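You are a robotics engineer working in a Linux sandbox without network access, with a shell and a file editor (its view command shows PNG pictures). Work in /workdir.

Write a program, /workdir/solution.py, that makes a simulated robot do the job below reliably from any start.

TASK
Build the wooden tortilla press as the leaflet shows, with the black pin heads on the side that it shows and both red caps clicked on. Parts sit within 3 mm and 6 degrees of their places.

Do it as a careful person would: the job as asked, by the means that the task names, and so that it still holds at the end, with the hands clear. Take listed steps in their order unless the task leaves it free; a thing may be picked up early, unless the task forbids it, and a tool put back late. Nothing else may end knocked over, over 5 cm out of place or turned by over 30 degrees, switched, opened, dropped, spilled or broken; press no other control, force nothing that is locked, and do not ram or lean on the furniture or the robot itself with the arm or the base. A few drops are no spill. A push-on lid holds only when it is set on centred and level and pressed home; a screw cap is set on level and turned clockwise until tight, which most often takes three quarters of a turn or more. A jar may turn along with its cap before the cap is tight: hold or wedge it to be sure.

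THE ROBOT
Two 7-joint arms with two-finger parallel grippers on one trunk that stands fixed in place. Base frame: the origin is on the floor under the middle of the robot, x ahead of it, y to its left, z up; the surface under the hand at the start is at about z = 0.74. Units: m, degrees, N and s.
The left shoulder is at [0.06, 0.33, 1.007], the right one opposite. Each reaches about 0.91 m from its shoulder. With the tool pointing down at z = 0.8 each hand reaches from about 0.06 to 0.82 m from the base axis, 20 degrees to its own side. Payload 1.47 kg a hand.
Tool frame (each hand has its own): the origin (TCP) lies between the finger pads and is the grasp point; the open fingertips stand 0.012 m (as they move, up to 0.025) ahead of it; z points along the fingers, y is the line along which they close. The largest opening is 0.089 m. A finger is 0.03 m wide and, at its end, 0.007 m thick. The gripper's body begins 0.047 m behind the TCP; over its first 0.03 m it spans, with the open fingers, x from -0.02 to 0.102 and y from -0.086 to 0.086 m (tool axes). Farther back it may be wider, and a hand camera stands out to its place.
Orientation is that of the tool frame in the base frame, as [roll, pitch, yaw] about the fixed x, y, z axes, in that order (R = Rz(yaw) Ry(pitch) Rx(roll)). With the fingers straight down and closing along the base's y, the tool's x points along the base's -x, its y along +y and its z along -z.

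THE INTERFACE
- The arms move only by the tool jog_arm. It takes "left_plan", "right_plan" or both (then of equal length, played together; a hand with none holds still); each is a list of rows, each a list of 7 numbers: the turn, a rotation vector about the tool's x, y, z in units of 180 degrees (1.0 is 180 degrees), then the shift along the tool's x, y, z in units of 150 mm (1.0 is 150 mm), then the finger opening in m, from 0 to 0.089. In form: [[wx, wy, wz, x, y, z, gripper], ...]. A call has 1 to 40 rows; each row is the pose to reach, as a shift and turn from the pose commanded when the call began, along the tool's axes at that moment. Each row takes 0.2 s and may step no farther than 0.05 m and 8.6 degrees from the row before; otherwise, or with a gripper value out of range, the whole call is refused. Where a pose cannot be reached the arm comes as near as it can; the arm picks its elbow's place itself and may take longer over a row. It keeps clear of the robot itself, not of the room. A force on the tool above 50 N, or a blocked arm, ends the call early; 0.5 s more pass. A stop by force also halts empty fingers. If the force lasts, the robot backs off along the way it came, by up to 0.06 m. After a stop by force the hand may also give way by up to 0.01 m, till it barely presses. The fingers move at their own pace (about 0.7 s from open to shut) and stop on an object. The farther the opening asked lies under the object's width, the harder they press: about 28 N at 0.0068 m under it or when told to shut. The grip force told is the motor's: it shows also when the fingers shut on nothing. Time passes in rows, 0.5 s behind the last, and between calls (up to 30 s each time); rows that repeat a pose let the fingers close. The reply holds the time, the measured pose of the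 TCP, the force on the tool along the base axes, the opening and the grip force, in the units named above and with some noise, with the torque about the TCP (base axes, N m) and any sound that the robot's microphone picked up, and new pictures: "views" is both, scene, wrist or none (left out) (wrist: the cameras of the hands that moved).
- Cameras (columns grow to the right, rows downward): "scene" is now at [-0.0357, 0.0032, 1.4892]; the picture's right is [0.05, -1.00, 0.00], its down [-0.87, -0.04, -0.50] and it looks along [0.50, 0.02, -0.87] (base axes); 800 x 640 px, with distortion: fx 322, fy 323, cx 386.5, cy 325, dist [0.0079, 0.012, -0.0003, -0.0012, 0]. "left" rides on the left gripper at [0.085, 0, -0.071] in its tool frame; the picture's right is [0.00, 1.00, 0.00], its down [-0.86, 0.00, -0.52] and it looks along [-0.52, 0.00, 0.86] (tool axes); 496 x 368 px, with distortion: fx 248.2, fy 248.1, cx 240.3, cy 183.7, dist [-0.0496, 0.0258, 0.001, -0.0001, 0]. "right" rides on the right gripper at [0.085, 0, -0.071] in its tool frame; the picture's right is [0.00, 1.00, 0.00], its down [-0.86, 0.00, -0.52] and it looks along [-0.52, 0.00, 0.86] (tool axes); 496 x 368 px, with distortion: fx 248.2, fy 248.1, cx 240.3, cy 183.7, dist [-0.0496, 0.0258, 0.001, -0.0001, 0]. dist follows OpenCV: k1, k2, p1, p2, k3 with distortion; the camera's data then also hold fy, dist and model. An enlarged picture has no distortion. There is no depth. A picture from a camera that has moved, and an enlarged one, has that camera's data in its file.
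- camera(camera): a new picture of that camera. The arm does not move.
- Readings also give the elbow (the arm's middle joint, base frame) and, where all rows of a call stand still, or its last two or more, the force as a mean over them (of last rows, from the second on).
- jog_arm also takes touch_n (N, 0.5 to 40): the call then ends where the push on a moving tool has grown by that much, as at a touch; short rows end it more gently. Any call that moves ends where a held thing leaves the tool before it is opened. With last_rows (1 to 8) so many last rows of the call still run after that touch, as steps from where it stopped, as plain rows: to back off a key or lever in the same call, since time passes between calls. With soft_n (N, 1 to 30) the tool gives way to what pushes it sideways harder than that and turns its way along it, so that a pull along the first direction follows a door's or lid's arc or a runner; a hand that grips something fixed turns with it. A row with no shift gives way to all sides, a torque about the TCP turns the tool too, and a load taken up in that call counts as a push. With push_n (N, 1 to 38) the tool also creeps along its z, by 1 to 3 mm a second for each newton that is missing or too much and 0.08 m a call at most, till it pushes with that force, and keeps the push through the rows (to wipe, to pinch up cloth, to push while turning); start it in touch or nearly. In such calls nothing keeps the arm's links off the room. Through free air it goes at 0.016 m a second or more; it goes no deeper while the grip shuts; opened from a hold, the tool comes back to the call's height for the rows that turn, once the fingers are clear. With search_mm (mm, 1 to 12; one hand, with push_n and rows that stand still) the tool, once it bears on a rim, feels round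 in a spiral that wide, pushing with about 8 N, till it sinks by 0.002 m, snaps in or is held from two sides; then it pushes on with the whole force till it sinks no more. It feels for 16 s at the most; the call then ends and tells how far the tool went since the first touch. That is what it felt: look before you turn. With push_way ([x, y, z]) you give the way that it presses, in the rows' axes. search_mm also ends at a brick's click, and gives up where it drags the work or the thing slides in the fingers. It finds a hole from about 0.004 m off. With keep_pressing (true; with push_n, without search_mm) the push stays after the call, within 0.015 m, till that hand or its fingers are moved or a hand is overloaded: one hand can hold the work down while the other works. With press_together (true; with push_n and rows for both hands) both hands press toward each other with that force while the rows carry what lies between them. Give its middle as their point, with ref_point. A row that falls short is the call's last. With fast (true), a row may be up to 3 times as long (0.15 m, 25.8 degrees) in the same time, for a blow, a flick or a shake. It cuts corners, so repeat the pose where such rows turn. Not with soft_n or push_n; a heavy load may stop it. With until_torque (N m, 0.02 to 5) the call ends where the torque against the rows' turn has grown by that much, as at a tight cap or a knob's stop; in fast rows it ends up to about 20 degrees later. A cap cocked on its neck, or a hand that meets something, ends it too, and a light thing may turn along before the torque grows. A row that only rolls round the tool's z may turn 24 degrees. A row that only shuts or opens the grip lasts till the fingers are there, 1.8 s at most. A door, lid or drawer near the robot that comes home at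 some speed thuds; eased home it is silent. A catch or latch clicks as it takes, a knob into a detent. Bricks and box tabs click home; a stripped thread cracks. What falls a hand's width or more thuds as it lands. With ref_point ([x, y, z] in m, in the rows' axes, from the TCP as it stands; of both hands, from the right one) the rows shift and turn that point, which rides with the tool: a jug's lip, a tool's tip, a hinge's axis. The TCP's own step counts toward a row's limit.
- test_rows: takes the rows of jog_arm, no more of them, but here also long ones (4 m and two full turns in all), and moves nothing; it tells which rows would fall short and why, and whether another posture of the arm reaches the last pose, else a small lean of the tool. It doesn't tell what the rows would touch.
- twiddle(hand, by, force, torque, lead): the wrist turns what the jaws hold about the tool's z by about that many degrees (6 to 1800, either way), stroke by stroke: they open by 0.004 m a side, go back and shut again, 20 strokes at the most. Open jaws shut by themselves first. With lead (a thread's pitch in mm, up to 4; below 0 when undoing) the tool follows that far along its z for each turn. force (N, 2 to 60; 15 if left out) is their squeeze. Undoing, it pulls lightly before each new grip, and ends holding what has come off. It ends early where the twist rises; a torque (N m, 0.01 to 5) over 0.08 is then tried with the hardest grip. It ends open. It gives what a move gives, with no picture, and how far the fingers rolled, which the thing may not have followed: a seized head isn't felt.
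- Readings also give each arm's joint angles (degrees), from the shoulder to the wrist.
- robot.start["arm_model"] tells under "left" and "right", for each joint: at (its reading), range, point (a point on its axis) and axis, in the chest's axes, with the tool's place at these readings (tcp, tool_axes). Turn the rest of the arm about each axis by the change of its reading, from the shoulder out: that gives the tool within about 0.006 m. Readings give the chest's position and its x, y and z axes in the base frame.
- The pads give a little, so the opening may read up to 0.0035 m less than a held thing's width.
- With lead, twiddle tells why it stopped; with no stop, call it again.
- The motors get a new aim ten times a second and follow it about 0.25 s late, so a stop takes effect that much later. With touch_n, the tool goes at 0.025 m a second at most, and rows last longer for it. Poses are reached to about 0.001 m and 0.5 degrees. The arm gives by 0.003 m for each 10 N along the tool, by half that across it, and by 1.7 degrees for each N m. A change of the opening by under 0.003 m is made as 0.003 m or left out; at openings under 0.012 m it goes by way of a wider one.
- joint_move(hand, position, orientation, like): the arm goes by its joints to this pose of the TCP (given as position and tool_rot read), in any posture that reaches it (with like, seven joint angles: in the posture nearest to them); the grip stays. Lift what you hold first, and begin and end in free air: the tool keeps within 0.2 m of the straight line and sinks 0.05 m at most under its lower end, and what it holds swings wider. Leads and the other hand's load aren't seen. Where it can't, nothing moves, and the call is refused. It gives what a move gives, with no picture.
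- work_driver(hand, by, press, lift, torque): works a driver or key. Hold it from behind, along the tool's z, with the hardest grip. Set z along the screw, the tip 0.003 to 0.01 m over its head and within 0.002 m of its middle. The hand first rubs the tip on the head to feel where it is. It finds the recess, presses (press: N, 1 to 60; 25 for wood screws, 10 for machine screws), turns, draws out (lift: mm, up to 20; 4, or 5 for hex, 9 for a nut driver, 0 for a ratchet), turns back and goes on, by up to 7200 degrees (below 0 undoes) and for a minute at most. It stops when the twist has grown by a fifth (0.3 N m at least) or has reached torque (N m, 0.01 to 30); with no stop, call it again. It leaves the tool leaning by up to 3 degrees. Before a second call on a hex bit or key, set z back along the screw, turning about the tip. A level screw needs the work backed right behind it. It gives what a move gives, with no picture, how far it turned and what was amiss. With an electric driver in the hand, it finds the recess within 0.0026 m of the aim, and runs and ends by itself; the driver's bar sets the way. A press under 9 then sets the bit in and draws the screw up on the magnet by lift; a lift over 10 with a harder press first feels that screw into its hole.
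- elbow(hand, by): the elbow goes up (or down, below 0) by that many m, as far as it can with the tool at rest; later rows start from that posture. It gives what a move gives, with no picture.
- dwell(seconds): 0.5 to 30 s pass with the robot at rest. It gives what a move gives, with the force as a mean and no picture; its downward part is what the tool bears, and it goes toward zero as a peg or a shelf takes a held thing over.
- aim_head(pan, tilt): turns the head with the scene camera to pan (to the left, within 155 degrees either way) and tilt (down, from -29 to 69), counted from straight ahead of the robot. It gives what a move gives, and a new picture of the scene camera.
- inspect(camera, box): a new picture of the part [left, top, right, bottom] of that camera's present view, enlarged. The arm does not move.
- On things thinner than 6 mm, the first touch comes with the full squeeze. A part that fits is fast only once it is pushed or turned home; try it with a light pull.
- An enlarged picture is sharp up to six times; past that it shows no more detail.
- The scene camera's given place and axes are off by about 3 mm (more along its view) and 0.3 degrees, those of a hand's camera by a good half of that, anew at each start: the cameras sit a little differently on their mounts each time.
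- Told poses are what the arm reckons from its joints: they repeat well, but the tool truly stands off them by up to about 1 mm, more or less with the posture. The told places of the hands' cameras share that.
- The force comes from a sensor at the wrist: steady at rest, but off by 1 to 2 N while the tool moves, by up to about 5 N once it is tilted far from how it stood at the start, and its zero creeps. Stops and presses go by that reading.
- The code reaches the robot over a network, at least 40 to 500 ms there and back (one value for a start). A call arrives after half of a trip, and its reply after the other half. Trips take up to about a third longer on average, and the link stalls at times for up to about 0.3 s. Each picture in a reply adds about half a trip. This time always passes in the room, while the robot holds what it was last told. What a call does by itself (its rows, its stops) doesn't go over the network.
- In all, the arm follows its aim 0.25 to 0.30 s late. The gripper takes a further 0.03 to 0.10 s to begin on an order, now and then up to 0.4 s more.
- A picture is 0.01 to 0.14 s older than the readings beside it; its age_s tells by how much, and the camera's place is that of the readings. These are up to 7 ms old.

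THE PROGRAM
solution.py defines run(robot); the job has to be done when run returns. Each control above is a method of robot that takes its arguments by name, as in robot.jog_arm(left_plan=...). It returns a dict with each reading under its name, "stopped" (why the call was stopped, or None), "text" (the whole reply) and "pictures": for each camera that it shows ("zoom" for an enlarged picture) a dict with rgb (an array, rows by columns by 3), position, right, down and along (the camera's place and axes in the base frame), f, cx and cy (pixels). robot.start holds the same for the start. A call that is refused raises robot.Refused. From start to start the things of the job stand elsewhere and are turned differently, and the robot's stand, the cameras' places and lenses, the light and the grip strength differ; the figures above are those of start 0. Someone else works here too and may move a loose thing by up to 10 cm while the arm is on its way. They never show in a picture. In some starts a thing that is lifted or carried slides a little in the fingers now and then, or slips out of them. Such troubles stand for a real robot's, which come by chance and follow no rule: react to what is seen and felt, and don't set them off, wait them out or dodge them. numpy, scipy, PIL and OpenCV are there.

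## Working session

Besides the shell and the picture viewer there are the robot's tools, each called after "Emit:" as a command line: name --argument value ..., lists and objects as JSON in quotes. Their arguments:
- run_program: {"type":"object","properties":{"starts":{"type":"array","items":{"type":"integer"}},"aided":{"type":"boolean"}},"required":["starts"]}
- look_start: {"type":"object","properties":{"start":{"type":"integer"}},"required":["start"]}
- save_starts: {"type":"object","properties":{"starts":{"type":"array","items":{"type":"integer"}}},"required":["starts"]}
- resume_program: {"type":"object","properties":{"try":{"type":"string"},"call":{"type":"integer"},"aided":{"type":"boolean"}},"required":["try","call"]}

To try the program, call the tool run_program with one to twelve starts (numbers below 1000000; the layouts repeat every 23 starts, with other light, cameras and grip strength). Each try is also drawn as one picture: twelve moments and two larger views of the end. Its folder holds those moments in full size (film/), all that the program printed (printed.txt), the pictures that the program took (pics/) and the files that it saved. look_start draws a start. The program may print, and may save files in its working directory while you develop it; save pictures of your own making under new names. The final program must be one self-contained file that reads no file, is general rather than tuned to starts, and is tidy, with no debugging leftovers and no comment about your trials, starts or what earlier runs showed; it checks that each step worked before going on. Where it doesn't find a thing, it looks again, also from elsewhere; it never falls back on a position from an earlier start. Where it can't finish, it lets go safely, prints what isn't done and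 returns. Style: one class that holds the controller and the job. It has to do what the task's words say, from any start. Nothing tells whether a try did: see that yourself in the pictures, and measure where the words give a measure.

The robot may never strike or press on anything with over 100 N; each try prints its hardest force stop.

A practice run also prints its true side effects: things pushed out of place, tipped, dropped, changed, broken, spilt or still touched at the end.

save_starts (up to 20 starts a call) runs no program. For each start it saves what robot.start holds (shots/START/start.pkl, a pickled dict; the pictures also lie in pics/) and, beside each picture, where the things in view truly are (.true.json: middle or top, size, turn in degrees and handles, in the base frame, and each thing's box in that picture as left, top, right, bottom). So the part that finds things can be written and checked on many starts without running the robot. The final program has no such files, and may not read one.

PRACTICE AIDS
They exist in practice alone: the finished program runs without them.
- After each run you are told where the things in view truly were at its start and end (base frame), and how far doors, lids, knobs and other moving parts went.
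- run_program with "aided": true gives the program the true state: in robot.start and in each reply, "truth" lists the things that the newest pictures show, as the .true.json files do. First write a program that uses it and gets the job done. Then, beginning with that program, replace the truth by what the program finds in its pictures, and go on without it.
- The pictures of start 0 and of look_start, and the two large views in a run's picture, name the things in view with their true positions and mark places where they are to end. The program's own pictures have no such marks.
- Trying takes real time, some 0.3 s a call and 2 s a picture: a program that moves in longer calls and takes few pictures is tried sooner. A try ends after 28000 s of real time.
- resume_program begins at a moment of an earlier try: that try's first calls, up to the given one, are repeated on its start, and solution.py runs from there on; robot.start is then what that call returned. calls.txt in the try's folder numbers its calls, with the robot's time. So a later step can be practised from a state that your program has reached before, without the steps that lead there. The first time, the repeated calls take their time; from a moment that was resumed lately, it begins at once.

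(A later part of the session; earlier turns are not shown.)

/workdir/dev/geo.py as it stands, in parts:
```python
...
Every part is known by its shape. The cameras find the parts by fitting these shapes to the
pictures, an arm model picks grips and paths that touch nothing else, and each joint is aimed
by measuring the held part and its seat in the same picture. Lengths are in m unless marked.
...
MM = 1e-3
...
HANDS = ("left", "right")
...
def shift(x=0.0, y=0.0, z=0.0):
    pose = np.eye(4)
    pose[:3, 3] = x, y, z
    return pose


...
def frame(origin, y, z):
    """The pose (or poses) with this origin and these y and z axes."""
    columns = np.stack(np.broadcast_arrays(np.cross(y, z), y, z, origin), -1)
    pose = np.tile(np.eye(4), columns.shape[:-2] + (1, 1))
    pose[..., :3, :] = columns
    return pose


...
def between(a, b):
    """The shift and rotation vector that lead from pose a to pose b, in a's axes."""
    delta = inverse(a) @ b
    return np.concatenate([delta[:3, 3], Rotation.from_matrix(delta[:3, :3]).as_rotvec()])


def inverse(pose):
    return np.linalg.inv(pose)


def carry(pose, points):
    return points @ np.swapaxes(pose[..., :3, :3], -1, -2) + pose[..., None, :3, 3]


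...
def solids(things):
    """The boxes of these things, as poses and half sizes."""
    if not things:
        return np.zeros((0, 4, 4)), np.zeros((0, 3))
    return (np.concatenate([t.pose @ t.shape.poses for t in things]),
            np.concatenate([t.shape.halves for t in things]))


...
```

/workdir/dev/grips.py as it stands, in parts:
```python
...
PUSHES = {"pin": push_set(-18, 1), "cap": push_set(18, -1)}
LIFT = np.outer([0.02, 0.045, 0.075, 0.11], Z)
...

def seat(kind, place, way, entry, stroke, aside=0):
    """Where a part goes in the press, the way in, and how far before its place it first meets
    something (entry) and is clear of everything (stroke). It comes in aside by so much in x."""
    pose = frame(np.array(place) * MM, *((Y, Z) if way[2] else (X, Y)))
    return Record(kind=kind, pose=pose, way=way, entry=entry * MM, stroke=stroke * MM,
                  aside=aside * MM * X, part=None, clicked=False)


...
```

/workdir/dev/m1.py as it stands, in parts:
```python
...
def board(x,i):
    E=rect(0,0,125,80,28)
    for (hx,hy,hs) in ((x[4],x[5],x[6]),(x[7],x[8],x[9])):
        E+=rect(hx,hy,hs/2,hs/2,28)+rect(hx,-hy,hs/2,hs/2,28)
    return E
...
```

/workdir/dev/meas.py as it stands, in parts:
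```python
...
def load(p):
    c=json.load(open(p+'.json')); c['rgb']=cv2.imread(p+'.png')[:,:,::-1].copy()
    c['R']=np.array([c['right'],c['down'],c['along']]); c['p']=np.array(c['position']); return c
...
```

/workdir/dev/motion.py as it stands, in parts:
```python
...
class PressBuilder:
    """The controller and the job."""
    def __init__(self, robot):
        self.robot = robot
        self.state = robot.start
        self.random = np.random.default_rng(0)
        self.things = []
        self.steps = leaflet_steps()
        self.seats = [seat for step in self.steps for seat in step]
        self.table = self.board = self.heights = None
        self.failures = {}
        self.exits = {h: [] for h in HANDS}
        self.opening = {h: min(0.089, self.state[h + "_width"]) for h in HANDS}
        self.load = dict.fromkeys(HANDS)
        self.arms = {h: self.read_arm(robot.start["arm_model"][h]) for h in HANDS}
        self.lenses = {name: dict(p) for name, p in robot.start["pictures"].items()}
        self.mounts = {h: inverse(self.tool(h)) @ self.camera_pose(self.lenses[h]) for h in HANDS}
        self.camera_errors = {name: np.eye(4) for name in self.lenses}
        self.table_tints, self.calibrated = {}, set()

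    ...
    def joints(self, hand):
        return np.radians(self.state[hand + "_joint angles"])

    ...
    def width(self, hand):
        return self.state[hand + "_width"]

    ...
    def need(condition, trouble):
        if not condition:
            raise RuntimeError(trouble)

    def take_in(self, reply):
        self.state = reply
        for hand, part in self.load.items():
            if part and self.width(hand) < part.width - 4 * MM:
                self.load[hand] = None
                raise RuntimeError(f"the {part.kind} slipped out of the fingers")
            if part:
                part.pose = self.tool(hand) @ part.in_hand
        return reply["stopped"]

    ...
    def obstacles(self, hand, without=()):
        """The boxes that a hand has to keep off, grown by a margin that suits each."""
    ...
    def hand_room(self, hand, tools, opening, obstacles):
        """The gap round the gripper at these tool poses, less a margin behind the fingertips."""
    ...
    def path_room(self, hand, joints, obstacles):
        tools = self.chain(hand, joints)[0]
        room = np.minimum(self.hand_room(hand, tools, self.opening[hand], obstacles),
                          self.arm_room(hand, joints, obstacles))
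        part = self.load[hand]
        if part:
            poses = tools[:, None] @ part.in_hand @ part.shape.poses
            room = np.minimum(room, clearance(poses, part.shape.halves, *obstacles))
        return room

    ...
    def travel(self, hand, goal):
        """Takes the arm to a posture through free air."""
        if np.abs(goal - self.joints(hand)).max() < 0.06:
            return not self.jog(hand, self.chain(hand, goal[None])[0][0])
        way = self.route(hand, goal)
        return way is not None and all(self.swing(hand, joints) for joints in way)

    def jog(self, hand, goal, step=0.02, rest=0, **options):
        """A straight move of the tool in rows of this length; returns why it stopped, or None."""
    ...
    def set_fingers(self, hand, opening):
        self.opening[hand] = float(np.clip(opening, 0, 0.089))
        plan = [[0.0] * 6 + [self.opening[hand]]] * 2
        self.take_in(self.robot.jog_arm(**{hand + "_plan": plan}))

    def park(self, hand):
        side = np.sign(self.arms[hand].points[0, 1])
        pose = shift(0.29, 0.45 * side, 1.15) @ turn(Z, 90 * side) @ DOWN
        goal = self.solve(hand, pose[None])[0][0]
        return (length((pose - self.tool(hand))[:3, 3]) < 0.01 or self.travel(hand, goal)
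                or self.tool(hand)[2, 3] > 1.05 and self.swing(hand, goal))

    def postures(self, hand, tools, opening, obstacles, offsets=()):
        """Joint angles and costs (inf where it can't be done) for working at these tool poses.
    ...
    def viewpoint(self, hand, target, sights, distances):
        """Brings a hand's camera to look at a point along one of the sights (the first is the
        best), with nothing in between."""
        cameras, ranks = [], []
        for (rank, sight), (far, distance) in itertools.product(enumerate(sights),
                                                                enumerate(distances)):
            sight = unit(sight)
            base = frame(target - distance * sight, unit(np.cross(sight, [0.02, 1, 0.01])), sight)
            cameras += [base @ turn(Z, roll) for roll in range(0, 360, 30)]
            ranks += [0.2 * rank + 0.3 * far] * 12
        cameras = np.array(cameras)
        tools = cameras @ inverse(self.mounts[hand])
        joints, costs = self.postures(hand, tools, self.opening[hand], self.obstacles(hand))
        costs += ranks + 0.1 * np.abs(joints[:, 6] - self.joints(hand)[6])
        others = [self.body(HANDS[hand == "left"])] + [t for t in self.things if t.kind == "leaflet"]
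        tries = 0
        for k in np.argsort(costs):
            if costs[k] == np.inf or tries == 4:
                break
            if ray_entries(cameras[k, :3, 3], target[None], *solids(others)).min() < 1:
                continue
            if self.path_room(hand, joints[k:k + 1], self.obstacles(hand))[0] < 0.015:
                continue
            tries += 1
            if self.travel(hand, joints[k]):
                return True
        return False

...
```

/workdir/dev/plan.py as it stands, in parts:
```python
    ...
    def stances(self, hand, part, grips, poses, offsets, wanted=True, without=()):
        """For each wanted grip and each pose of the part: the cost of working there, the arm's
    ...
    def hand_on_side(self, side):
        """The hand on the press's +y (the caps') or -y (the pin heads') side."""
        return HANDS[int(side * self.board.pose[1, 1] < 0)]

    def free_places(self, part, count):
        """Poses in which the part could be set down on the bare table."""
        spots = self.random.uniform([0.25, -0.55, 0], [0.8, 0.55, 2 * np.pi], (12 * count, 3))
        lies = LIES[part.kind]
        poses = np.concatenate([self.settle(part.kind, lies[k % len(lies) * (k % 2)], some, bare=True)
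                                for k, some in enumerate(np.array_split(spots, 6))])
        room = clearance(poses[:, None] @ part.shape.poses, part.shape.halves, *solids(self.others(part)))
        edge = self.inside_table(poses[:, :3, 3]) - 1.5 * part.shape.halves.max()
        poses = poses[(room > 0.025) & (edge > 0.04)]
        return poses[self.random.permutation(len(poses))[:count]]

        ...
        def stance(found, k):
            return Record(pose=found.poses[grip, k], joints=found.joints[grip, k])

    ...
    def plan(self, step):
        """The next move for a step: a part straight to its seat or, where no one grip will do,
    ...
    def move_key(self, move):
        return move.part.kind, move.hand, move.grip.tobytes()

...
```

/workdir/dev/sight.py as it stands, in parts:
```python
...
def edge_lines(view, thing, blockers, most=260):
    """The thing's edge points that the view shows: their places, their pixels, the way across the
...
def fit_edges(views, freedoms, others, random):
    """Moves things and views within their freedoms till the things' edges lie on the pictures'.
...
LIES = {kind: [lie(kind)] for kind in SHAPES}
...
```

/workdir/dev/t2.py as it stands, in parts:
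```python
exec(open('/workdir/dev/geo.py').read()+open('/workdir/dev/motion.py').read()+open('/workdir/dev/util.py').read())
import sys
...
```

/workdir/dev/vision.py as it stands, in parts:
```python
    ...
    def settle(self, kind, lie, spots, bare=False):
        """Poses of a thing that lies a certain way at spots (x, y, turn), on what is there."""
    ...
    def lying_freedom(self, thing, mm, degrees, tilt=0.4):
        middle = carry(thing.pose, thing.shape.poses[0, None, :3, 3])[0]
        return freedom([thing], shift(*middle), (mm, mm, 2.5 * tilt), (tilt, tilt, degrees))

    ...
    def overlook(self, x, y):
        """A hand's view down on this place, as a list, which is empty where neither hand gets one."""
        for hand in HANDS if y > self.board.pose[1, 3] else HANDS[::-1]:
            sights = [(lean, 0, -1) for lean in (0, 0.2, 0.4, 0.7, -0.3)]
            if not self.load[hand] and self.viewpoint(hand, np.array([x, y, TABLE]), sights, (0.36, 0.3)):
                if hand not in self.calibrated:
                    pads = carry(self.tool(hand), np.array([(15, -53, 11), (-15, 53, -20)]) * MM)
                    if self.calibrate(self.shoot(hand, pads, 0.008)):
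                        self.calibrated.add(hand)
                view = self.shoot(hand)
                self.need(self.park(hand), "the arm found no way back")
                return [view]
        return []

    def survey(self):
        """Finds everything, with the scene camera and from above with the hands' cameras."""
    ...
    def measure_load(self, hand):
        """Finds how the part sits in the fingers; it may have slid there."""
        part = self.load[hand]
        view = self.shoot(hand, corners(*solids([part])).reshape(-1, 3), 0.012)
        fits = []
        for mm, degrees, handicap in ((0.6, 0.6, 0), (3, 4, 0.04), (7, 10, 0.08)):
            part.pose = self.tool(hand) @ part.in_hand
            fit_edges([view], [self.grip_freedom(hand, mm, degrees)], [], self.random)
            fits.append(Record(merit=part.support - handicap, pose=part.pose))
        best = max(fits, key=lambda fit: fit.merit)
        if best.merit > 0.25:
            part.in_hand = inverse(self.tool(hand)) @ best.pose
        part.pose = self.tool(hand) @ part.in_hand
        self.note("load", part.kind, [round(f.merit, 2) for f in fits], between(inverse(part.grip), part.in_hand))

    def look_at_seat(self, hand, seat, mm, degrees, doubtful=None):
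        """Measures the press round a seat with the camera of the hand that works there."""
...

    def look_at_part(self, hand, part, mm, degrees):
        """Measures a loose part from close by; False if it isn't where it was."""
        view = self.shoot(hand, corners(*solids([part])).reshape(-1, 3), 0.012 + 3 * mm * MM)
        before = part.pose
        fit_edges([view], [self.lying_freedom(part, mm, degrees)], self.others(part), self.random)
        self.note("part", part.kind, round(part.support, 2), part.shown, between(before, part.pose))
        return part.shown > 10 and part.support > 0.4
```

View /workdir/start0/pics/000_scene.png

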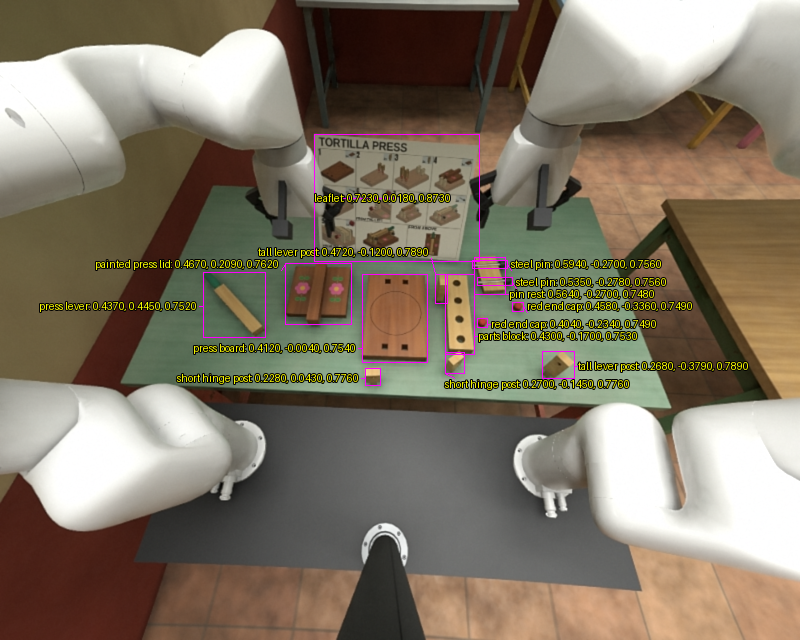

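```bash
cd /workdir/dev; cat > job.py <<'EOF'

    # ------------------------------------------------------------ taking and putting

    def withdraw(self, hand):
        """Takes the hand out along the ways by which it came in."""
        while self.exits[hand]:
            way, mark = self.exits[hand].pop()
            tool = self.tool(hand)
            self.jog(hand, shift(*way * max((mark - tool)[:3, 3] @ way, 0)) @ tool, step=0.012)

    def let_go(self, hand):
        self.load[hand] = None
        self.set_fingers(hand, self.width(hand) + 14 * MM)
        self.withdraw(hand)

    def take(self, move):
        hand, part = move.hand, move.part
        part.pose = move.take.pose
        self.set_fingers(hand, move.opening)
        self.need(self.travel(hand, move.take.joints), f"the arm found no way to the {part.kind}")
        self.exits[hand] = [(Z, self.tool(hand))]
        for doubt, height, step in ((4, 0.045, 0.02), (1.5, 0, 0.004)):
            self.need(self.look_at_part(hand, part, doubt), f"the {part.kind} is not where it was")
            goal = shift(0, 0, height) @ part.pose @ move.grip
            self.need(not self.jog(hand, goal, step, rest=1, touch_n=5),
                      f"the fingers met something on the way to the {part.kind}")
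        self.set_fingers(hand, 0)
        if not -4 * MM < self.width(hand) - move.width < 2 * MM:
            self.set_fingers(hand, move.opening)
            raise RuntimeError(f"the fingers did not get hold of the {part.kind}")
        part.width, part.grip, part.in_hand = self.width(hand), move.grip, inverse(move.grip)
        self.load[hand] = part
        self.withdraw(hand)

    def set_down(self, hand, stance):
        part = self.load[hand]
        self.need(self.travel(hand, stance.joints), f"the arm found no way with the {part.kind}")
        self.exits[hand] = [(Z, self.tool(hand))]
        self.measure_load(hand)
        goal = stance.pose @ inverse(part.in_hand)
        self.need(not self.jog(hand, shift(0, 0, 6 * MM) @ goal, touch_n=6),
                  f"something is in the way of the {part.kind}")
        self.jog(hand, shift(0, 0, -4 * MM) @ goal, 0.6 * MM, touch_n=2.5)
        self.let_go(hand)

    def put_aside(self, hand):
        part = self.load[hand]
        grips = Record(poses=inverse(part.in_hand)[None], opening=part.width + 14 * MM)
        found = self.stances(hand, part, grips, self.free_places(part, 80), LIFT)
        best = found.costs[0].argmin()
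        self.need(found.costs[0, best] < np.inf, f"there is no place for the {part.kind}")
        self.set_down(hand, Record(pose=found.poses[0, best], joints=found.joints[0, best]))

    # ------------------------------------------------------------ joining

    def place_of(self, seat):
        """Where a part has to go, given how the parts that guide it really stand."""
        pose = self.board.pose @ seat.pose
        joint = carry(self.board.pose, seat.joint[None])
        drifts = [carry(g.part.pose @ inverse(self.board.pose @ g.pose), joint)[0] - joint[0]
                  for g in seat.guides]
        return shift(*np.mean(drifts, 0)) @ pose if drifts else pose

    def come_to(self, hand, seat, joints, way):
        """Takes the hand to its station over a seat and measures the press from there."""
        self.need(self.travel(hand, joints), f"the arm found no way to the {seat.kind}'s place")
        if self.load[hand]:
            self.measure_load(hand)
        self.need(self.look_at_seat(hand, seat, 3, 1.5), "the press is not where it was")
        self.exits[hand] = [(Z, self.tool(hand)), (-way, self.tool(hand))]

    def insert(self, move):
        """Slides the held part into its seat, feeling round for the way where it meets an edge."""
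        hand, part, seat = move.hand, move.part, move.seat
        like = inverse(self.board.pose @ seat.pose) @ move.put.pose
        way = self.board.pose[:3, :3] @ seat.way
        across = np.array([X, np.cross(seat.way, X)])

        def aim(back, aside=seat.aside):
            offset = self.board.pose[:3, :3] @ (aside - back * seat.way)
            return shift(*offset) @ self.place_of(seat) @ like @ inverse(part.in_hand)

        def left():
            return (aim(0) - self.tool(hand))[:3, 3] @ way

        self.come_to(hand, seat, move.put.joints, way)
        back = seat.entry + 3 * MM
        self.need(not (self.jog(hand, aim(seat.stroke), touch_n=6) or self.jog(hand, aim(back), touch_n=6)),
                  f"something is in the way of the {part.kind}")
        if seat.kind == "cap":
            self.prop(seat.guides[0])
        for count, offset in enumerate(PROBES @ across):
            if count < 2 or not seat.way[2]:
                self.measure_load(hand)
                self.look_at_seat(hand, seat, 1.2, 0.6)
            aside = seat.aside + offset
            self.jog(hand, aim(back, aside))
            self.jog(hand, aim(seat.slack - 3 * MM, aside), 1.5 * MM, touch_n=seat.touch)
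            self.note("fed", part.kind, count, round(left() * 1e3, 1), self.force(hand), self.state["stopped"])
            if left() < seat.slack + 1.5 * MM:
                break
            back = left() + 3 * MM
            self.jog(hand, aim(back, aside))
        else:
            raise RuntimeError(f"the {part.kind} does not go in")
        if seat.aside.any():
            self.jog(hand, aim(left() + 0.7 * MM, offset))
        seat.part = part
        if seat.kind == "cap":
            seat.clicked = self.squeeze(seat, 20)
        self.let_go(hand)

    def prop(self, seat):
        """Sets shut fingertips against the outer end of a seated pin or cap."""
        side = 1 if seat.kind == "cap" else -1
        hand, pushes, out = self.hand_on_side(side), PUSHES[seat.kind], side * self.board.pose[:3, 1]
        offsets = np.array([0.015 * out, 0.03 * out, 0.03 * out + 0.04 * Z])
        found = self.stances(hand, seat.part, pushes, [self.board.pose @ seat.pose], offsets)
        costs = found.costs[:, 0] + pushes.costs
        best = costs.argmin()
        self.need(costs[best] < np.inf, f"no hand can push on the {seat.kind}")
        grip = inverse(self.board.pose) @ found.poses[best, 0] @ pushes.poses[best]
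        self.set_fingers(hand, 0)
        self.come_to(hand, seat, found.joints[best, 0], -out)
        for gap, step, touch in ((0.03, 0.02, 6), (0.008, 0.004, 5), (0, MM, 3)):
            if self.jog(hand, shift(*gap * out) @ self.board.pose @ grip, step, touch_n=touch):
                self.need(gap < 0.03, f"the fingers met something on the way to the {seat.kind}")
                break
        self.note("prop", seat.kind, between(self.tool(hand), self.board.pose @ grip), self.state["stopped"])

    def squeeze(self, seat, limit):
        """Presses cap and pin together between the hands, up to a force; True if the cap clicks."""
        pin_hand, cap_hand = self.hand_on_side(-1), self.hand_on_side(1)
        ways = {pin_hand: self.board.pose[:3, 1], cap_hand: -self.board.pose[:3, 1]}
        starts = {h: (self.tool(h)[:3, 3], self.force(h)) for h in HANDS}
        sent = dict.fromkeys(HANDS, 0.0)

        def advance(hand):
            return (self.tool(hand)[:3, 3] - starts[hand][0]) @ ways[hand]

        def press(steps, count):
            plans = {}
            for hand, step in steps.items():
                sent[hand] += step
                row = step * ways[hand] @ self.tool(hand)[:3, :3] / 0.15
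                plans[hand + "_plan"] = [[0, 0, 0, *(row * min(k / count, 1)).tolist(), self.opening[hand]]
                                         for k in range(1, count + 2)]
            self.take_in(self.robot.jog_arm(**plans))

        while not self.snapped and advance(cap_hand) < 9 * MM and sent[cap_hand] < 0.03:
            force = max((starts[h][1] - self.force(h)) @ ways[h] for h in HANDS)
            if force > limit:
                break
            step = np.clip(0.2 * (limit - force), 0.6, 1.5) * MM
            press({cap_hand: step, pin_hand: np.clip(step / 2 - advance(pin_hand), -MM, 2 * MM)}, 2)
            self.note("squeeze", round(force, 1), [round(advance(h) * 1e3, 1) for h in ways], self.snapped)
        press({h: advance(h) - sent[h] for h in HANDS}, 5)
        return self.snapped

    def press_home(self, seat):
        """Pushes on a cap that takes more force than the fingers can hold it with."""
        for end in (seat.guides[0], seat):
            if not self.exits[self.hand_on_side(1 if end is seat else -1)]:
                self.prop(end)
        seat.clicked = self.squeeze(seat, 42)
        self.need(seat.clicked, "the cap does not click")

    def check_seat(self, hand, seat):
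        self.look_at_seat(hand, seat, 2, 1, doubtful=seat)
        miss = between(self.place_of(seat), seat.part.pose)
        self.note("seated", seat.kind, round(seat.part.support, 2), seat.part.shown, miss)

    # ------------------------------------------------------------ the job

    def clear_hands(self):
        for hand in HANDS:
            self.withdraw(hand)
        for hand in HANDS:
            if not self.load[hand]:
                self.set_fingers(hand, 0.089)
            self.need(self.park(hand), "the arm found no way back")

    def build(self):
        for step in self.steps:
            self.snapped = False
            while not all(seat.part for seat in step):
                move = self.plan(step)
                self.note("move", move.part.kind, move.hand, round(move.cost, 1), bool(move.seat), (move.take.pose @ move.grip)[:3, 2:].T.ravel(), (move.put.pose @ move.grip)[:3, 2:].T.ravel())
                self.failures[self.move_key(move)] = self.failures.get(self.move_key(move), 0) + 0.7
                self.take(move)
                if move.seat:
                    self.insert(move)
                    self.check_seat(move.hand, move.seat)
                else:
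                    self.set_down(move.hand, move.put)
                if move.seat is None or move.seat.kind != "cap":
                    self.need(self.park(move.hand), "the arm found no way back")
            if step[0].kind == "cap":
                if not step[0].clicked:
                    self.press_home(step[0])
                self.clear_hands()

    def run(self):
        for hand in HANDS:
            self.exits[hand] = [(Z, shift(0, 0, 1.07))]
        for _ in range(8):
            try:
                self.clear_hands()
                self.survey()
                for hand in HANDS:
                    if self.load[hand]:
                        self.put_aside(hand)
                        self.need(self.park(hand), "the arm found no way back")
                self.build()
                print("The press is built.")
                return
            except (RuntimeError, self.robot.Refused) as trouble:
                print(f"Setback: {trouble}.")
                self.note("setback", trouble)
        print("Not done:", ", ".join(seat.kind for seat in self.seats if not seat.part))


def run(robot):
    PressBuilder(robot).run()
EOF
python3 - <<'EOF'
import re
p='/workdir/dev/grips.py'; s=open(p).read()
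i=s.index('def seat(')
s=s[:i]+'''def seat(kind, place, way, entry, stroke, touch, joint=None, guides=(), aside=0, slack=0):
    """Where a part goes in the press and its way in. So far before its place it first meets
    something (entry), is clear of everything (stroke) and stops sliding freely (slack). It is fed
    with up to touch newtons, aside by so much in x, to the joint that it makes with its guides."""
    pose = frame(np.array(place) * MM, *((Y, Z) if way[2] else (X, Y)))
    return Record(kind=kind, pose=pose, way=way, entry=entry * MM, stroke=stroke * MM, touch=touch,
                  joint=np.array(joint or place) * MM, guides=guides, aside=aside * MM * X,
                  slack=slack * MM, part=None, clicked=False)


def leaflet_steps():
    """The seats in the order of the leaflet; those of one step may be filled in any order."""
    def pin_and_cap(x, z, guides):
        pin = seat("pin", (x, -33.8, z), Y, 79, 92, 3, (x, 0, z), guides, slack=1.5)
        return [[pin], [seat("cap", (x, 33.8, z), -Y, 11.4, 30, 4, (x, 44, z), [pin], slack=3.5)]]

    short, tall = ([seat(kind, (x, y, 4), -Z, 24, 40, 4) for y in (-24.8, 24.8)]
                   for kind, x in (("short post", 100), ("tall post", -100)))
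    lid = seat("lid", (0, 0, 28), -Z, 48, 85, 4, (100, 0, 60), short, aside=-2)
    lever = seat("lever", (0, 0, 72), -Z, 30, 45, 4, (-100, 0, 84), tall)
    return [short, tall, [lid], *pin_and_cap(100, 60, short + [lid]),
            [lever], *pin_and_cap(-100, 84, tall + [lever])]


# Offsets across the way in at which a part is tried, one after the other.
PROBES = np.array([(0, 0)] * 2 + [(r * np.cos(a), r * np.sin(a)) for r in (1.2, 2.4)
                                  for a in np.radians([90, 270, 0, 180, 45, 225, 135, 315])]) * MM
'''
open(p,'w').write(s)
p='/workdir/dev/motion.py'; s=open(p).read()
s=s.replace('''        self.state = reply
        for hand''','''        self.state = reply
        self.snapped |= "snap" in reply["text"]
        for hand''')
s=s.replace('''        self.failures = {}
''','''        self.failures, self.snapped = {}, False
''')
s=s.replace("self.hand_room(hand, tools, self.opening[hand], obstacles),","self.hand_room(hand, tools, self.width(hand), obstacles),")
s=s.replace("self.postures(hand, tools, self.opening[hand], self.obstacles(hand))","self.postures(hand, tools, self.width(hand), self.obstacles(hand))")
open(p,'w').write(s)
p='/workdir/dev/vision.py'; s=open(p).read()
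s=s.replace('''    def look_at_part(self, hand, part, mm, degrees):''','''    def look_at_part(self, hand, part, mm):''')
s=s.replace('''        before = part.pose
        fit_edges([view], [self.lying_freedom(part, mm, degrees)]''','''        before = part.pose
        degrees = 0.01 if part.kind == "cap" and abs(part.pose[2, 2]) > 0.7 else mm
        fit_edges([view], [self.lying_freedom(part, mm, degrees)]''')
s=s.replace("inverse(part.grip), part.in_hand","inverse(part.grip), part.in_hand")
open(p,'w').write(s)
p='/workdir/dev/plan.py'; s=open(p).read()
s=s.replace('''        lies = LIES[part.kind]
        poses = np.concatenate([self.settle(part.kind, lies[k % len(lies) * (k % 2)], some, bare=True)''','''        lies = LIES[part.kind][part.kind == "pin":]
        poses = np.concatenate([self.settle(part.kind, lies[k % len(lies) * (k % 2)], some, bare=True)''')
open(p,'w').write(s)
EOF
cat > debug.py <<'EOF'


import pickle as _pk, time as _tm, os as _os
np.set_printoptions(precision=3, suppress=True, linewidth=200)
_LOG = []
def _fmt(a):
    if isinstance(a, np.ndarray) and a.shape == (6,) and abs(a[:3]).max() < .05 and abs(a[3:]).max() < .5:
        return '[%s | %s]' % (' '.join('%.1f' % v for v in a[:3] * 1e3), ' '.join('%.1f' % v for v in np.degrees(a[3:])))
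    if isinstance(a, list): return '[' + ' '.join(map(_fmt, a)) + ']'
    if isinstance(a, tuple): return ':'.join(map(_fmt, a))
    return str(a)[:70]
def _draw(v, things):
    im = v.rgb.copy()
    for t in things:
        l = edge_lines(v, t, solids([u for u in things if u is not t and not (u.kind == 'rest' and t.kind == 'pin')] + v.arms), 9999)
        for p in l.pixels: cv2.circle(im, tuple(np.int32(p * 16)), 8, (0, 255, 255), -1, cv2.LINE_AA, 4)
    return im
class _Tap:
    def __init__(s, robot): s.r, s.start, s.Refused, s.log, s.n = robot, robot.start, robot.Refused, [], 0
    def __getattr__(s, name):
        def call(**k):
            s.n += 1
            try: r = getattr(s.r, name)(**k)
            except s.Refused as e:
                s.log.append((name, k, str(e))); s.b.note('REFUSED', name, str(e)[:70], str(e)[70:140]); raise
            s.log.append((name, k, dict(r, pictures={n: dict(p, rgb=cv2.imencode('.png', p['rgb'])[1]) for n, p in r['pictures'].items()})))
            if 'text' in r:
                x = [l for l in r['text'].split('\n') if 'heard' in l or 'reach' in l]
                if x or (r.get('stopped') and 'touch_n' not in k): s.b.note('TEXT', name, r.get('stopped'), *x)
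            return r
        return call
def _note(self, *a):
    with open('log.txt', 'a') as f: f.write('%d ' % self.robot.n + ' '.join(map(_fmt, a)) + '\n')
    v = getattr(self, '_view', None)
    if a[0] in ('load', 'press', 'part') and v is not None:
        cv2.imwrite('v%03d_%s.jpg' % (self.robot.n, a[0]), _draw(v, self.things)[:, :, ::-1])
PressBuilder.note = _note
_shoot, _survey = PressBuilder.shoot, PressBuilder.survey
def _sh(self, *a, **k):
    self._view = _shoot(self, *a, **k); return self._view
def _sv(self):
    t = _tm.process_time(); vs = _survey(self)
    self.note('survey', len(vs), '%.0fs' % (_tm.process_time() - t), [_fmt(between(np.eye(4), e)) for e in self.camera_errors.values()])
    self.note('things', [(t.kind[:3], '%.3f,%.3f,%.3f' % tuple(t.pose[:3, 3]), 'z%.1f' % t.pose[2, 2], '%.2f' % t.support) for t in self.things])
    ims = [cv2.resize(_draw(v, self.things), (600, 460), interpolation=cv2.INTER_AREA) for v in vs]
    ims += [ims[0] * 0] * (len(ims) % 2)
    cv2.imwrite('v%03d_survey.jpg' % self.robot.n, np.vstack([np.hstack(ims[i:i + 2]) for i in range(0, len(ims), 2)])[:, :, ::-1])
    return vs
PressBuilder.shoot, PressBuilder.survey = _sh, _sv
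def run(robot):
    tap = _Tap(robot); tap.b = b = PressBuilder(tap)
    try: b.run()
    finally: _pk.dump((robot.start, tap.log), open('tape.pkl', 'wb'))
EOF
cat > mk <<'EOF'
#!/bin/bash
cd /workdir/dev; cat geo.py grips.py sight.py motion.py vision.py plan.py job.py debug.py > ../solution.py; python3 -m py_compile ../solution.py && echo built
EOF
./mk
```

```text
built
```

Emit:
run_program --starts '[0]'

```text
start 0: the program ran to its end; ended at 766 s after 355 calls; force stops 0; side effects: none; picture: runs/011_start0/film.png
truly, at the start (base frame, m): press board middle [0.412, -0.004, 0.754], turned -90.0 degrees; short hinge post middle [0.27, -0.145, 0.776], turned 39.0 degrees; short hinge post middle [0.228, 0.043, 0.776], turned -175.0 degrees; tall lever post middle [0.268, -0.379, 0.789], turned -52.0 degrees; tall lever post middle [0.472, -0.12, 0.789], turned -87.0 degrees; painted press lid middle [0.467, 0.209, 0.762], turned 91.0 degrees; press lever middle [0.437, 0.445, 0.752], turned -43.0 degrees; steel pin middle [0.535, -0.278, 0.756], turned -173.0 degrees; steel pin middle [0.594, -0.27, 0.756], turned -173.0 degrees; red end cap middle [0.404, -0.234, 0.749], turned -39.0 degrees; red end cap middle [0.458, -0.336, 0.749], turned 72.0 degrees; parts block middle [0.43, -0.17, 0.753], turned -90.0 degrees; pin rest middle [0.564, -0.27, 0.748], turned -83.0 degrees; leaflet middle [0.723, 0.018, 0.873], turned -94.0 degrees
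truly, at the end (base frame, m): press board middle [0.412, -0.004, 0.754], turned -90.0 degrees; short hinge post middle [0.513, -0.027, 0.78], turned 90.0 degrees; short hinge post middle [0.513, 0.022, 0.78], turned -90.0 degrees; tall lever post middle [0.313, 0.022, 0.793], turned 90.0 degrees; tall lever post middle [0.313, -0.029, 0.793], turned -90.0 degrees; painted press lid middle [0.431, -0.003, 0.79], turned -90.0 degrees; press lever middle [0.427, -0.002, 0.824], turned -90.0 degrees; steel pin middle [0.313, -0.008, 0.824], turned -3.0 degrees; steel pin middle [0.513, -0.006, 0.799], turned 0.0 degrees; red end cap middle [0.404, -0.234, 0.749], turned -39.0 degrees; red end cap middle [0.513, 0.041, 0.799], turned 0.0 degrees
Setback: no grip takes a cap to its place.
Setback: no grip takes a cap to its place.
Setback: no grip takes a cap to its place.
Setback: no grip takes a cap to its place.
Setback: no grip takes a cap to its place.
Setback: no grip takes a cap to its place.
Setback: no grip takes a cap to its place.
Setback: no grip takes a cap to its place.
Not done: cap
```

```bash
cd /workdir/runs/011_start0; cut -c1-210 log.txt | head -120
```

```text
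18 survey 4 18s [[2.2 -0.9 0.1 | -0.2 0.2 0.2] [1.4 0.6 -0.9 | 0.0 -0.0 -0.0] [1.4 0.1 -1.5 | 0.0 -0.0 -0.0]]
18 things [lea:0.640,0.025,0.740:z1.0:0.49 boa:0.413,-0.004,0.740:z1.0:0.82 lid:0.486,0.210,0.740:z1.0:0.72 blo:0.431,-0.171,0.740:z1.0:0.78 lev:0.429,0.436,0.740:z1.0:0.77 res:0.565,-0.271,0.740:z1.0:0.85 pin:
18 move short post left 0.1 True [ 0.001 -0.002 -1.     0.27  -0.146  0.805] [ 0.006  0.002 -1.     0.513 -0.029  0.81 ]
22 part short post 0.87 169 [-1.6 0.1 -0.5 | -0.0 -0.0 -0.9]
24 part short post 0.86 169 [-0.0 -0.4 -0.0 | 0.1 0.1 0.0]
29 load short post [0.67 0.58 0.54] [-0.2 0.0 0.1 | 0.1 -0.1 -0.0]
30 press 0.91 [-1.4 1.6 -0.4 | 0.0 0.0 -0.0] [boa:74:0.91]
33 load short post [0.61 0.56 0.51] [-0.5 0.2 0.0 | 0.3 -0.2 -0.0]
34 press 0.89 [-0.3 -0.0 0.1 | 0.0 -0.0 -0.1] [boa:52:0.89]
36 fed short post 0 -0.7 [ 0.5 -0.3  0.2] stopped in row 20 (left hand): the force on the tool changed by as muc
40 press 0.7 [0.0 -0.4 -0.3 | 0.0 0.0 0.1] [boa:51:0.9 sho:141:0.63]
40 seated short post 0.63 141 [-0.2 -0.3 -1.4 | 0.0 0.1 0.1]
42 move short post right 0.1 True [-0.256 -0.023 -0.966  0.231  0.044  0.806] [ 0.007 -0.256 -0.967  0.511  0.024  0.81 ]
46 part short post 0.84 165 [0.8 -0.6 -1.1 | -0.2 -0.2 -0.4]
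48 part short post 0.86 167 [-0.0 -0.1 -0.3 | -0.1 -0.0 0.1]
53 load short post [0.72 0.7 0.66] [0.1 0.8 -0.8 | 0.6 0.1 -0.0]
54 press 0.89 [0.2 -0.0 -0.1 | -0.0 0.0 -0.1] [boa:46:0.84 sho:31:0.96]
57 load short post [0.76 0.72 0.68] [0.2 1.3 -0.9 | 0.9 0.1 -0.0]
58 press 0.86 [0.2 -0.2 -0.1 | -0.0 0.0 -0.0] [boa:25:0.72 sho:33:0.97]
60 fed short post 0 -1.4 [-0.7 -0.2  3.2] None
64 press 0.81 [-0.3 0.1 -0.2 | -0.0 0.0 0.1] [boa:27:0.85 sho:33:0.97 sho:141:0.76]
64 seated short post 0.76 141 [-0.2 0.0 -0.7 | 0.3 0.3 -0.1]
66 move tall post left 0.1 True [ 0.003  0.001 -1.     0.473 -0.121  0.832] [ 0.005  0.002 -1.     0.311 -0.029  0.834]
70 part tall post 0.76 175 [1.1 -1.2 -0.8 | 0.2 0.0 0.5]
72 part tall post 0.77 177 [0.0 0.5 -0.6 | -0.1 -0.0 -0.1]
77 load tall post [0.82 0.8 0.73] [0.6 -0.0 -0.5 | -0.2 -0.1 0.0]
78 press 0.89 [0.1 -0.4 0.2 | -0.0 0.0 -0.1] [boa:71:0.89]
81 load tall post [0.73 0.7 0.66] [0.8 -0.0 -0.7 | -0.4 -0.1 0.1]
82 press 0.89 [0.0 -0.2 0.1 | 0.0 0.0 0.0] [boa:50:0.89]
84 fed tall post 0 22.5 [ 0.5  0.4 -0.1] stopped in row 6 (left hand): the force on the tool changed by as much
86 load tall post [0.74 0.7 0.66] [0.5 -0.2 -0.6 | -0.7 -0.1 0.0]
87 press 0.89 [-0.1 -0.0 0.0 | 0.0 0.0 -0.0] [boa:50:0.89]
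89 fed tall post 1 0.6 [0.8 0.2 0.1] stopped in row 20 (left hand): the force on the tool changed by as muc
93 press 0.75 [0.0 0.1 -0.0 | 0.0 0.0 0.1] [boa:40:0.86 tal:149:0.72]
93 seated tall post 0.72 149 [-0.2 -0.1 0.0 | -0.1 0.2 0.1]
95 move tall post right 0.9 True [-0.306  0.391 -0.868  0.27  -0.383  0.833] [ 0.007 -0.498 -0.867  0.311  0.024  0.836]
98 part tall post 0.79 122 [1.3 -0.3 -1.1 | -0.1 0.1 -1.3]
100 part tall post 0.83 167 [-0.2 0.1 -0.5 | 0.0 -0.0 0.4]
106 load tall post [0.77 0.73 0.69] [-0.4 1.3 -0.1 | 0.3 0.3 0.0]
107 press 0.81 [0.1 -0.4 -0.0 | 0.0 0.0 -0.2] [boa:26:0.76 tal:81:0.82]
110 load tall post [0.71 0.67 0.63] [-0.3 1.6 -0.2 | 0.4 0.4 -0.0]
111 press 0.76 [-0.0 0.0 -0.1 | 0.0 0.0 0.1] [boa:19:0.63 tal:79:0.79]
113 fed tall post 0 -0.1 [-0.5  0.1  1.1] stopped in row 20 (right hand): the force on the tool changed by as mu
117 press 0.75 [-0.2 0.4 -0.1 | 0.0 0.0 0.1] [boa:19:0.72 tal:81:0.84 tal:149:0.7]
117 seated tall post 0.7 149 [-0.0 -0.0 -0.5 | -0.0 0.4 0.1]
119 move lid right 0.8 True [ 0.174  0.001 -0.985  0.48   0.21   0.79 ] [-0.169  0.002 -0.986  0.417 -0.004  0.817]
123 part lid 0.82 174 [1.5 0.9 -0.9 | 0.0 -0.3 -0.0]
125 part lid 0.83 170 [-0.1 -0.4 -0.1 | 0.0 -0.2 -0.0]
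130 load lid [0.8 0.77 0.73] [-0.5 0.0 -0.6 | -0.1 0.2 -0.1]
131 press 0.81 [1.1 0.7 0.0 | -0.0 0.0 0.1] [boa:24:0.67 tal:62:0.86 tal:62:0.82]
134 load lid [0.81 0.78 0.74] [-0.6 -0.0 -1.1 | -0.1 0.2 -0.1]
135 press 0.71 [-0.1 -0.2 0.3 | -0.0 -0.0 0.0] [boa:6:0.85 sho:4:0.81 sho:4:0.82 tal:65:0.68 tal:57:0.71]
137 fed lid 0 -0.9 [ 0.  -0.6 -1.3] stopped in row 37 (right hand): the force on the tool changed by as mu
142 press 0.71 [0.4 0.1 0.1 | -0.0 -0.0 -0.0] [boa:32:0.71 sho:56:0.65 sho:60:0.67 tal:96:0.72 tal:96:0.7 lid:177:0.74]
142 seated lid 0.74 177 [0.9 -0.1 -0.7 | -0.2 0.2 -0.2]
143 move pin right 1.5 True [-0.025  0.259 -0.966  0.602 -0.326  0.773] [-0.247  0.26  -0.934  0.518 -0.06   0.816]
146 part pin 0.61 215 [1.3 0.9 1.1 | -1.5 0.1 0.0]
148 part pin 0.59 211 [1.1 0.0 -0.4 | -0.1 0.1 0.0]
153 load pin [0.66 0.63 0.59] [-1.1 -0.1 -0.2 | -0.1 -0.7 -0.0]
154 press 0.67 [0.6 1.1 -0.3 | 0.0 0.0 -0.7] [boa:26:0.55 sho:65:0.72 lid:10:0.66]
157 load pin [0.64 0.6 0.56] [-0.9 -0.4 0.6 | -0.1 -0.8 -0.0]
158 press 0.6 [-0.4 -0.1 -0.2 | 0.0 0.0 0.3] [boa:30:0.58 sho:42:0.55 lid:39:0.68]
161 fed pin 0 -0.3 [-0.1 -2.3  0.5] None
165 press 0.6 [0.5 -0.3 -0.2 | 0.0 0.0 0.1] [boa:28:0.62 sho:35:0.83 lid:25:0.65 pin:112:0.52]
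165 seated pin 0.52 112 [-0.1 0.2 -0.6 | 0.1 -0.2 -0.0]
166 move cap left 4.2 True [-0.208 -0.793 -0.573  0.462 -0.327  0.769] [-0.407 -0.571 -0.713  0.519  0.061  0.808]
170 part cap 0.94 112 [1.1 0.6 -0.4 | -0.0 0.2 0.0]
172 part cap 0.91 112 [0.3 -0.3 -0.2 | -0.0 0.2 0.0]
178 load cap [0.78 0.73 0.7] [0.0 -0.7 -0.0 | -0.1 -0.0 -0.0]
179 press 0.62 [-1.7 -2.2 0.9 | -0.0 0.0 0.5] [boa:46:0.84 sho:81:0.51 lid:63:0.79 pin:60:0.41]
184 press 0.72 [1.2 1.6 -0.4 | -0.0 0.1 -0.4] [boa:40:0.58 sho:82:0.88 sho:7:0.66 lid:81:0.74 pin:86:0.62]
187 prop pin [0.1 -0.3 -0.1 | -0.0 0.3 -0.0] None
188 load cap [0.84 0.81 0.77] [0.3 -0.5 0.1 | -0.1 -0.2 -0.0]
189 press 0.68 [-1.3 -0.1 1.2 | -0.0 -0.1 0.5] [boa:30:0.77 sho:24:0.83 sho:46:0.56 lid:54:0.68]
191 fed cap 0 0.8 [ 0.7  1.3 -0.1] None
192 squeeze 0.0 [0.3 0.0] False
193 squeeze 1.7 [-0.8 1.0] False
194 squeeze 3.8 [-0.4 0.9] False
195 squeeze 5.1 [-0.7 1.2] False
196 squeeze 7.4 [-0.5 1.2] False
197 squeeze 9.5 [-0.5 1.3] False
198 squeeze 11.9 [-0.5 1.5] False
199 squeeze 13.9 [-0.3 1.6] False
200 squeeze 15.5 [-0.4 1.7] False
201 TEXT jog_arm None heard: snap
201 squeeze 16.5 [-0.4 2.7] True
206 press 0.75 [0.2 -1.2 -0.2 | -0.0 0.0 -0.1] [boa:44:0.77 sho:57:0.71 sho:94:0.57 lid:78:0.83 cap:107:0.86]
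206 seated cap 0.86 107 [-0.9 0.2 0.6 | -0.4 -0.3 -0.0]
212 move lever left 1.4 True [-0.108 -0.119 -0.987  0.426  0.432  0.77 ] [-0.171  0.    -0.985  0.407 -0.004  0.842]
215 part lever 0.77 175 [-3.0 0.5 -0.3 | 0.1 -0.1 0.2]
217 part lever 0.76 152 [-0.3 -0.0 0.0 | 0.1 -0.1 -0.0]
222 load lever [0.77 0.7 0.67] [-0.0 -0.3 -0.2 | 0.0 0.1 0.1]
223 press 0.85 [-1.1 0.5 -0.8 | -0.0 0.0 -0.1] [boa:22:0.84 tal:22:0.9 tal:46:0.79 lid:71:0.87]
226 load lever [0.81 0.76 0.67] [-0.0 -0.3 -0.3 | 0.0 0.1 -0.0]
227 press 0.8 [0.5 0.0 -0.3 | -0.0 0.0 -0.0] [boa:19:0.86 sho:6:0.6 sho:6:0.49 tal:42:0.76 tal:44:0.73 lid:84:0.87]
229 fed lever 0 1.2 [1.3 0.7 0.7] stopped in row 25 (left hand): the force on the tool changed by as muc
233 press 0.76 [-0.3 -0.2 0.3 | -0.0 0.0 -0.1] [boa:21:0.82 sho:57:0.65 sho:58:0.6 tal:65:0.67 tal:67:0.79 lid:86:0.78 pin:12:0.48 cap:10:0.53 lev:173:0.87]
233 seated lever 0.87 173 [0.2 0.1 0.1 | -0.2 -1.2 0.1]
234 move pin right 1.9 True [-0.028  0.257 -0.966  0.543 -0.333  0.773] [-0.25   0.259 -0.933  0.316 -0.062  0.84 ]
237 part pin 0.55 183 [0.3 2.9 2.3 | -1.1 0.0 0.0]
239 part pin 0.6 186 [-0.0 -0.2 -0.1 | 0.0 -0.2 -0.0]
244 load pin [0.67 0.63 0.59] [0.5 0.6 -0.0 | 0.1 0.3 0.0]
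245 press 0.73 [0.6 2.4 0.7 | 0.0 0.0 0.0] [boa:8:0.59 tal:51:0.61 tal:46:0.9 lid:11:0.65 lev:11:0.83]
248 load pin [0.67 0.63 0.59] [0.2 0.4 0.2 | 0.3 0.2 0.0]
249 press 0.89 [0.1 -0.1 0.5 | 0.0 0.0 -0.1] [tal:75:0.87 tal:56:0.92 lid:3:0.79 lev:9:0.89]
252 fed pin 0 -0.7 [ 0.4  0.3 -0.4] None
256 press 0.72 [0.1 -1.4 0.2 | 0.1 0.0 -0.4] [boa:10:0.87 tal:121:0.72 tal:58:0.93 lid:11:0.62 lev:19:0.93 pin:131:0.58]
256 seated pin 0.58 131 [-1.5 0.5 -0.4 | 0.4 0.8 -0.0]
257 setback no grip takes a cap to its place
269 survey 4 9s [[5.8 -3.2 0.1 | -0.3 -0.0 0.3] [1.4 0.6 -0.9 | 0.0 -0.0 -0.0] [1.4 0.1 -1.5 | 0.0 -0.0 -0.0]]
269 things [lea:0.627,0.024,0.743:z1.0:0.75 boa:0.413,-0.004,0.740:z1.0:0.58 sho:0.514,-0.028,0.744:z1.0:0.71 sho:0.513,0.021,0.744:z1.0:0.65 tal:0.314,-0.030,0.744:z1.0:0.71 tal:0.313,0.020,0.744:z1.0:0.62 lid
271 setback no grip takes a cap to its place
283 survey 4 8s [[8.0 -5.9 0.1 | -0.5 -0.1 0.3] [1.4 0.6 -0.9 | 0.0 -0.0 -0.0] [1.4 0.1 -1.5 | 0.0 -0.0 -0.0]]
283 things [lea:0.627,0.024,0.742:z1.0:0.74 boa:0.413,-0.004,0.740:z1.0:0.59 sho:0.514,-0.028,0.744:z1.0:0.72 sho:0.513,0.021,0.745:z1.0:0.65 tal:0.314,-0.030,0.744:z1.0:0.72 tal:0.313,0.020,0.745:z1.0:0.66 lid
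285 setback no grip takes a cap to its place
297 survey 4 8s [[9.0 -7.2 0.3 | -0.6 -0.2 0.3] [1.4 0.6 -0.9 | 0.0 -0.0 -0.0] [1.4 0.1 -1.5 | 0.0 -0.0 -0.0]]
297 things [lea:0.627,0.024,0.742:z1.0:0.75 boa:0.413,-0.004,0.740:z1.0:0.59 sho:0.514,-0.028,0.744:z1.0:0.70 sho:0.513,0.021,0.744:z1.0:0.66 tal:0.314,-0.030,0.744:z1.0:0.74 tal:0.313,0.020,0.745:z1.0:0.63 lid
299 setback no grip takes a cap to its place
311 survey 4 9s [[10.1 -9.2 -0.2 | -0.7 -0.3 0.3] [1.4 0.6 -0.9 | 0.0 -0.0 -0.0] [1.4 0.1 -1.5 | 0.0 -0.0 -0.0]]
311 things [lea:0.627,0.024,0.742:z1.0:0.76 boa:0.414,-0.004,0.740:z1.0:0.58 sho:0.514,-0.028,0.744:z1.0:0.71 sho:0.513,0.021,0.744:z1.0:0.67 tal:0.314,-0.030,0.744:z1.0:0.74 tal:0.313,0.020,0.745:z1.0:0.67 lid
```

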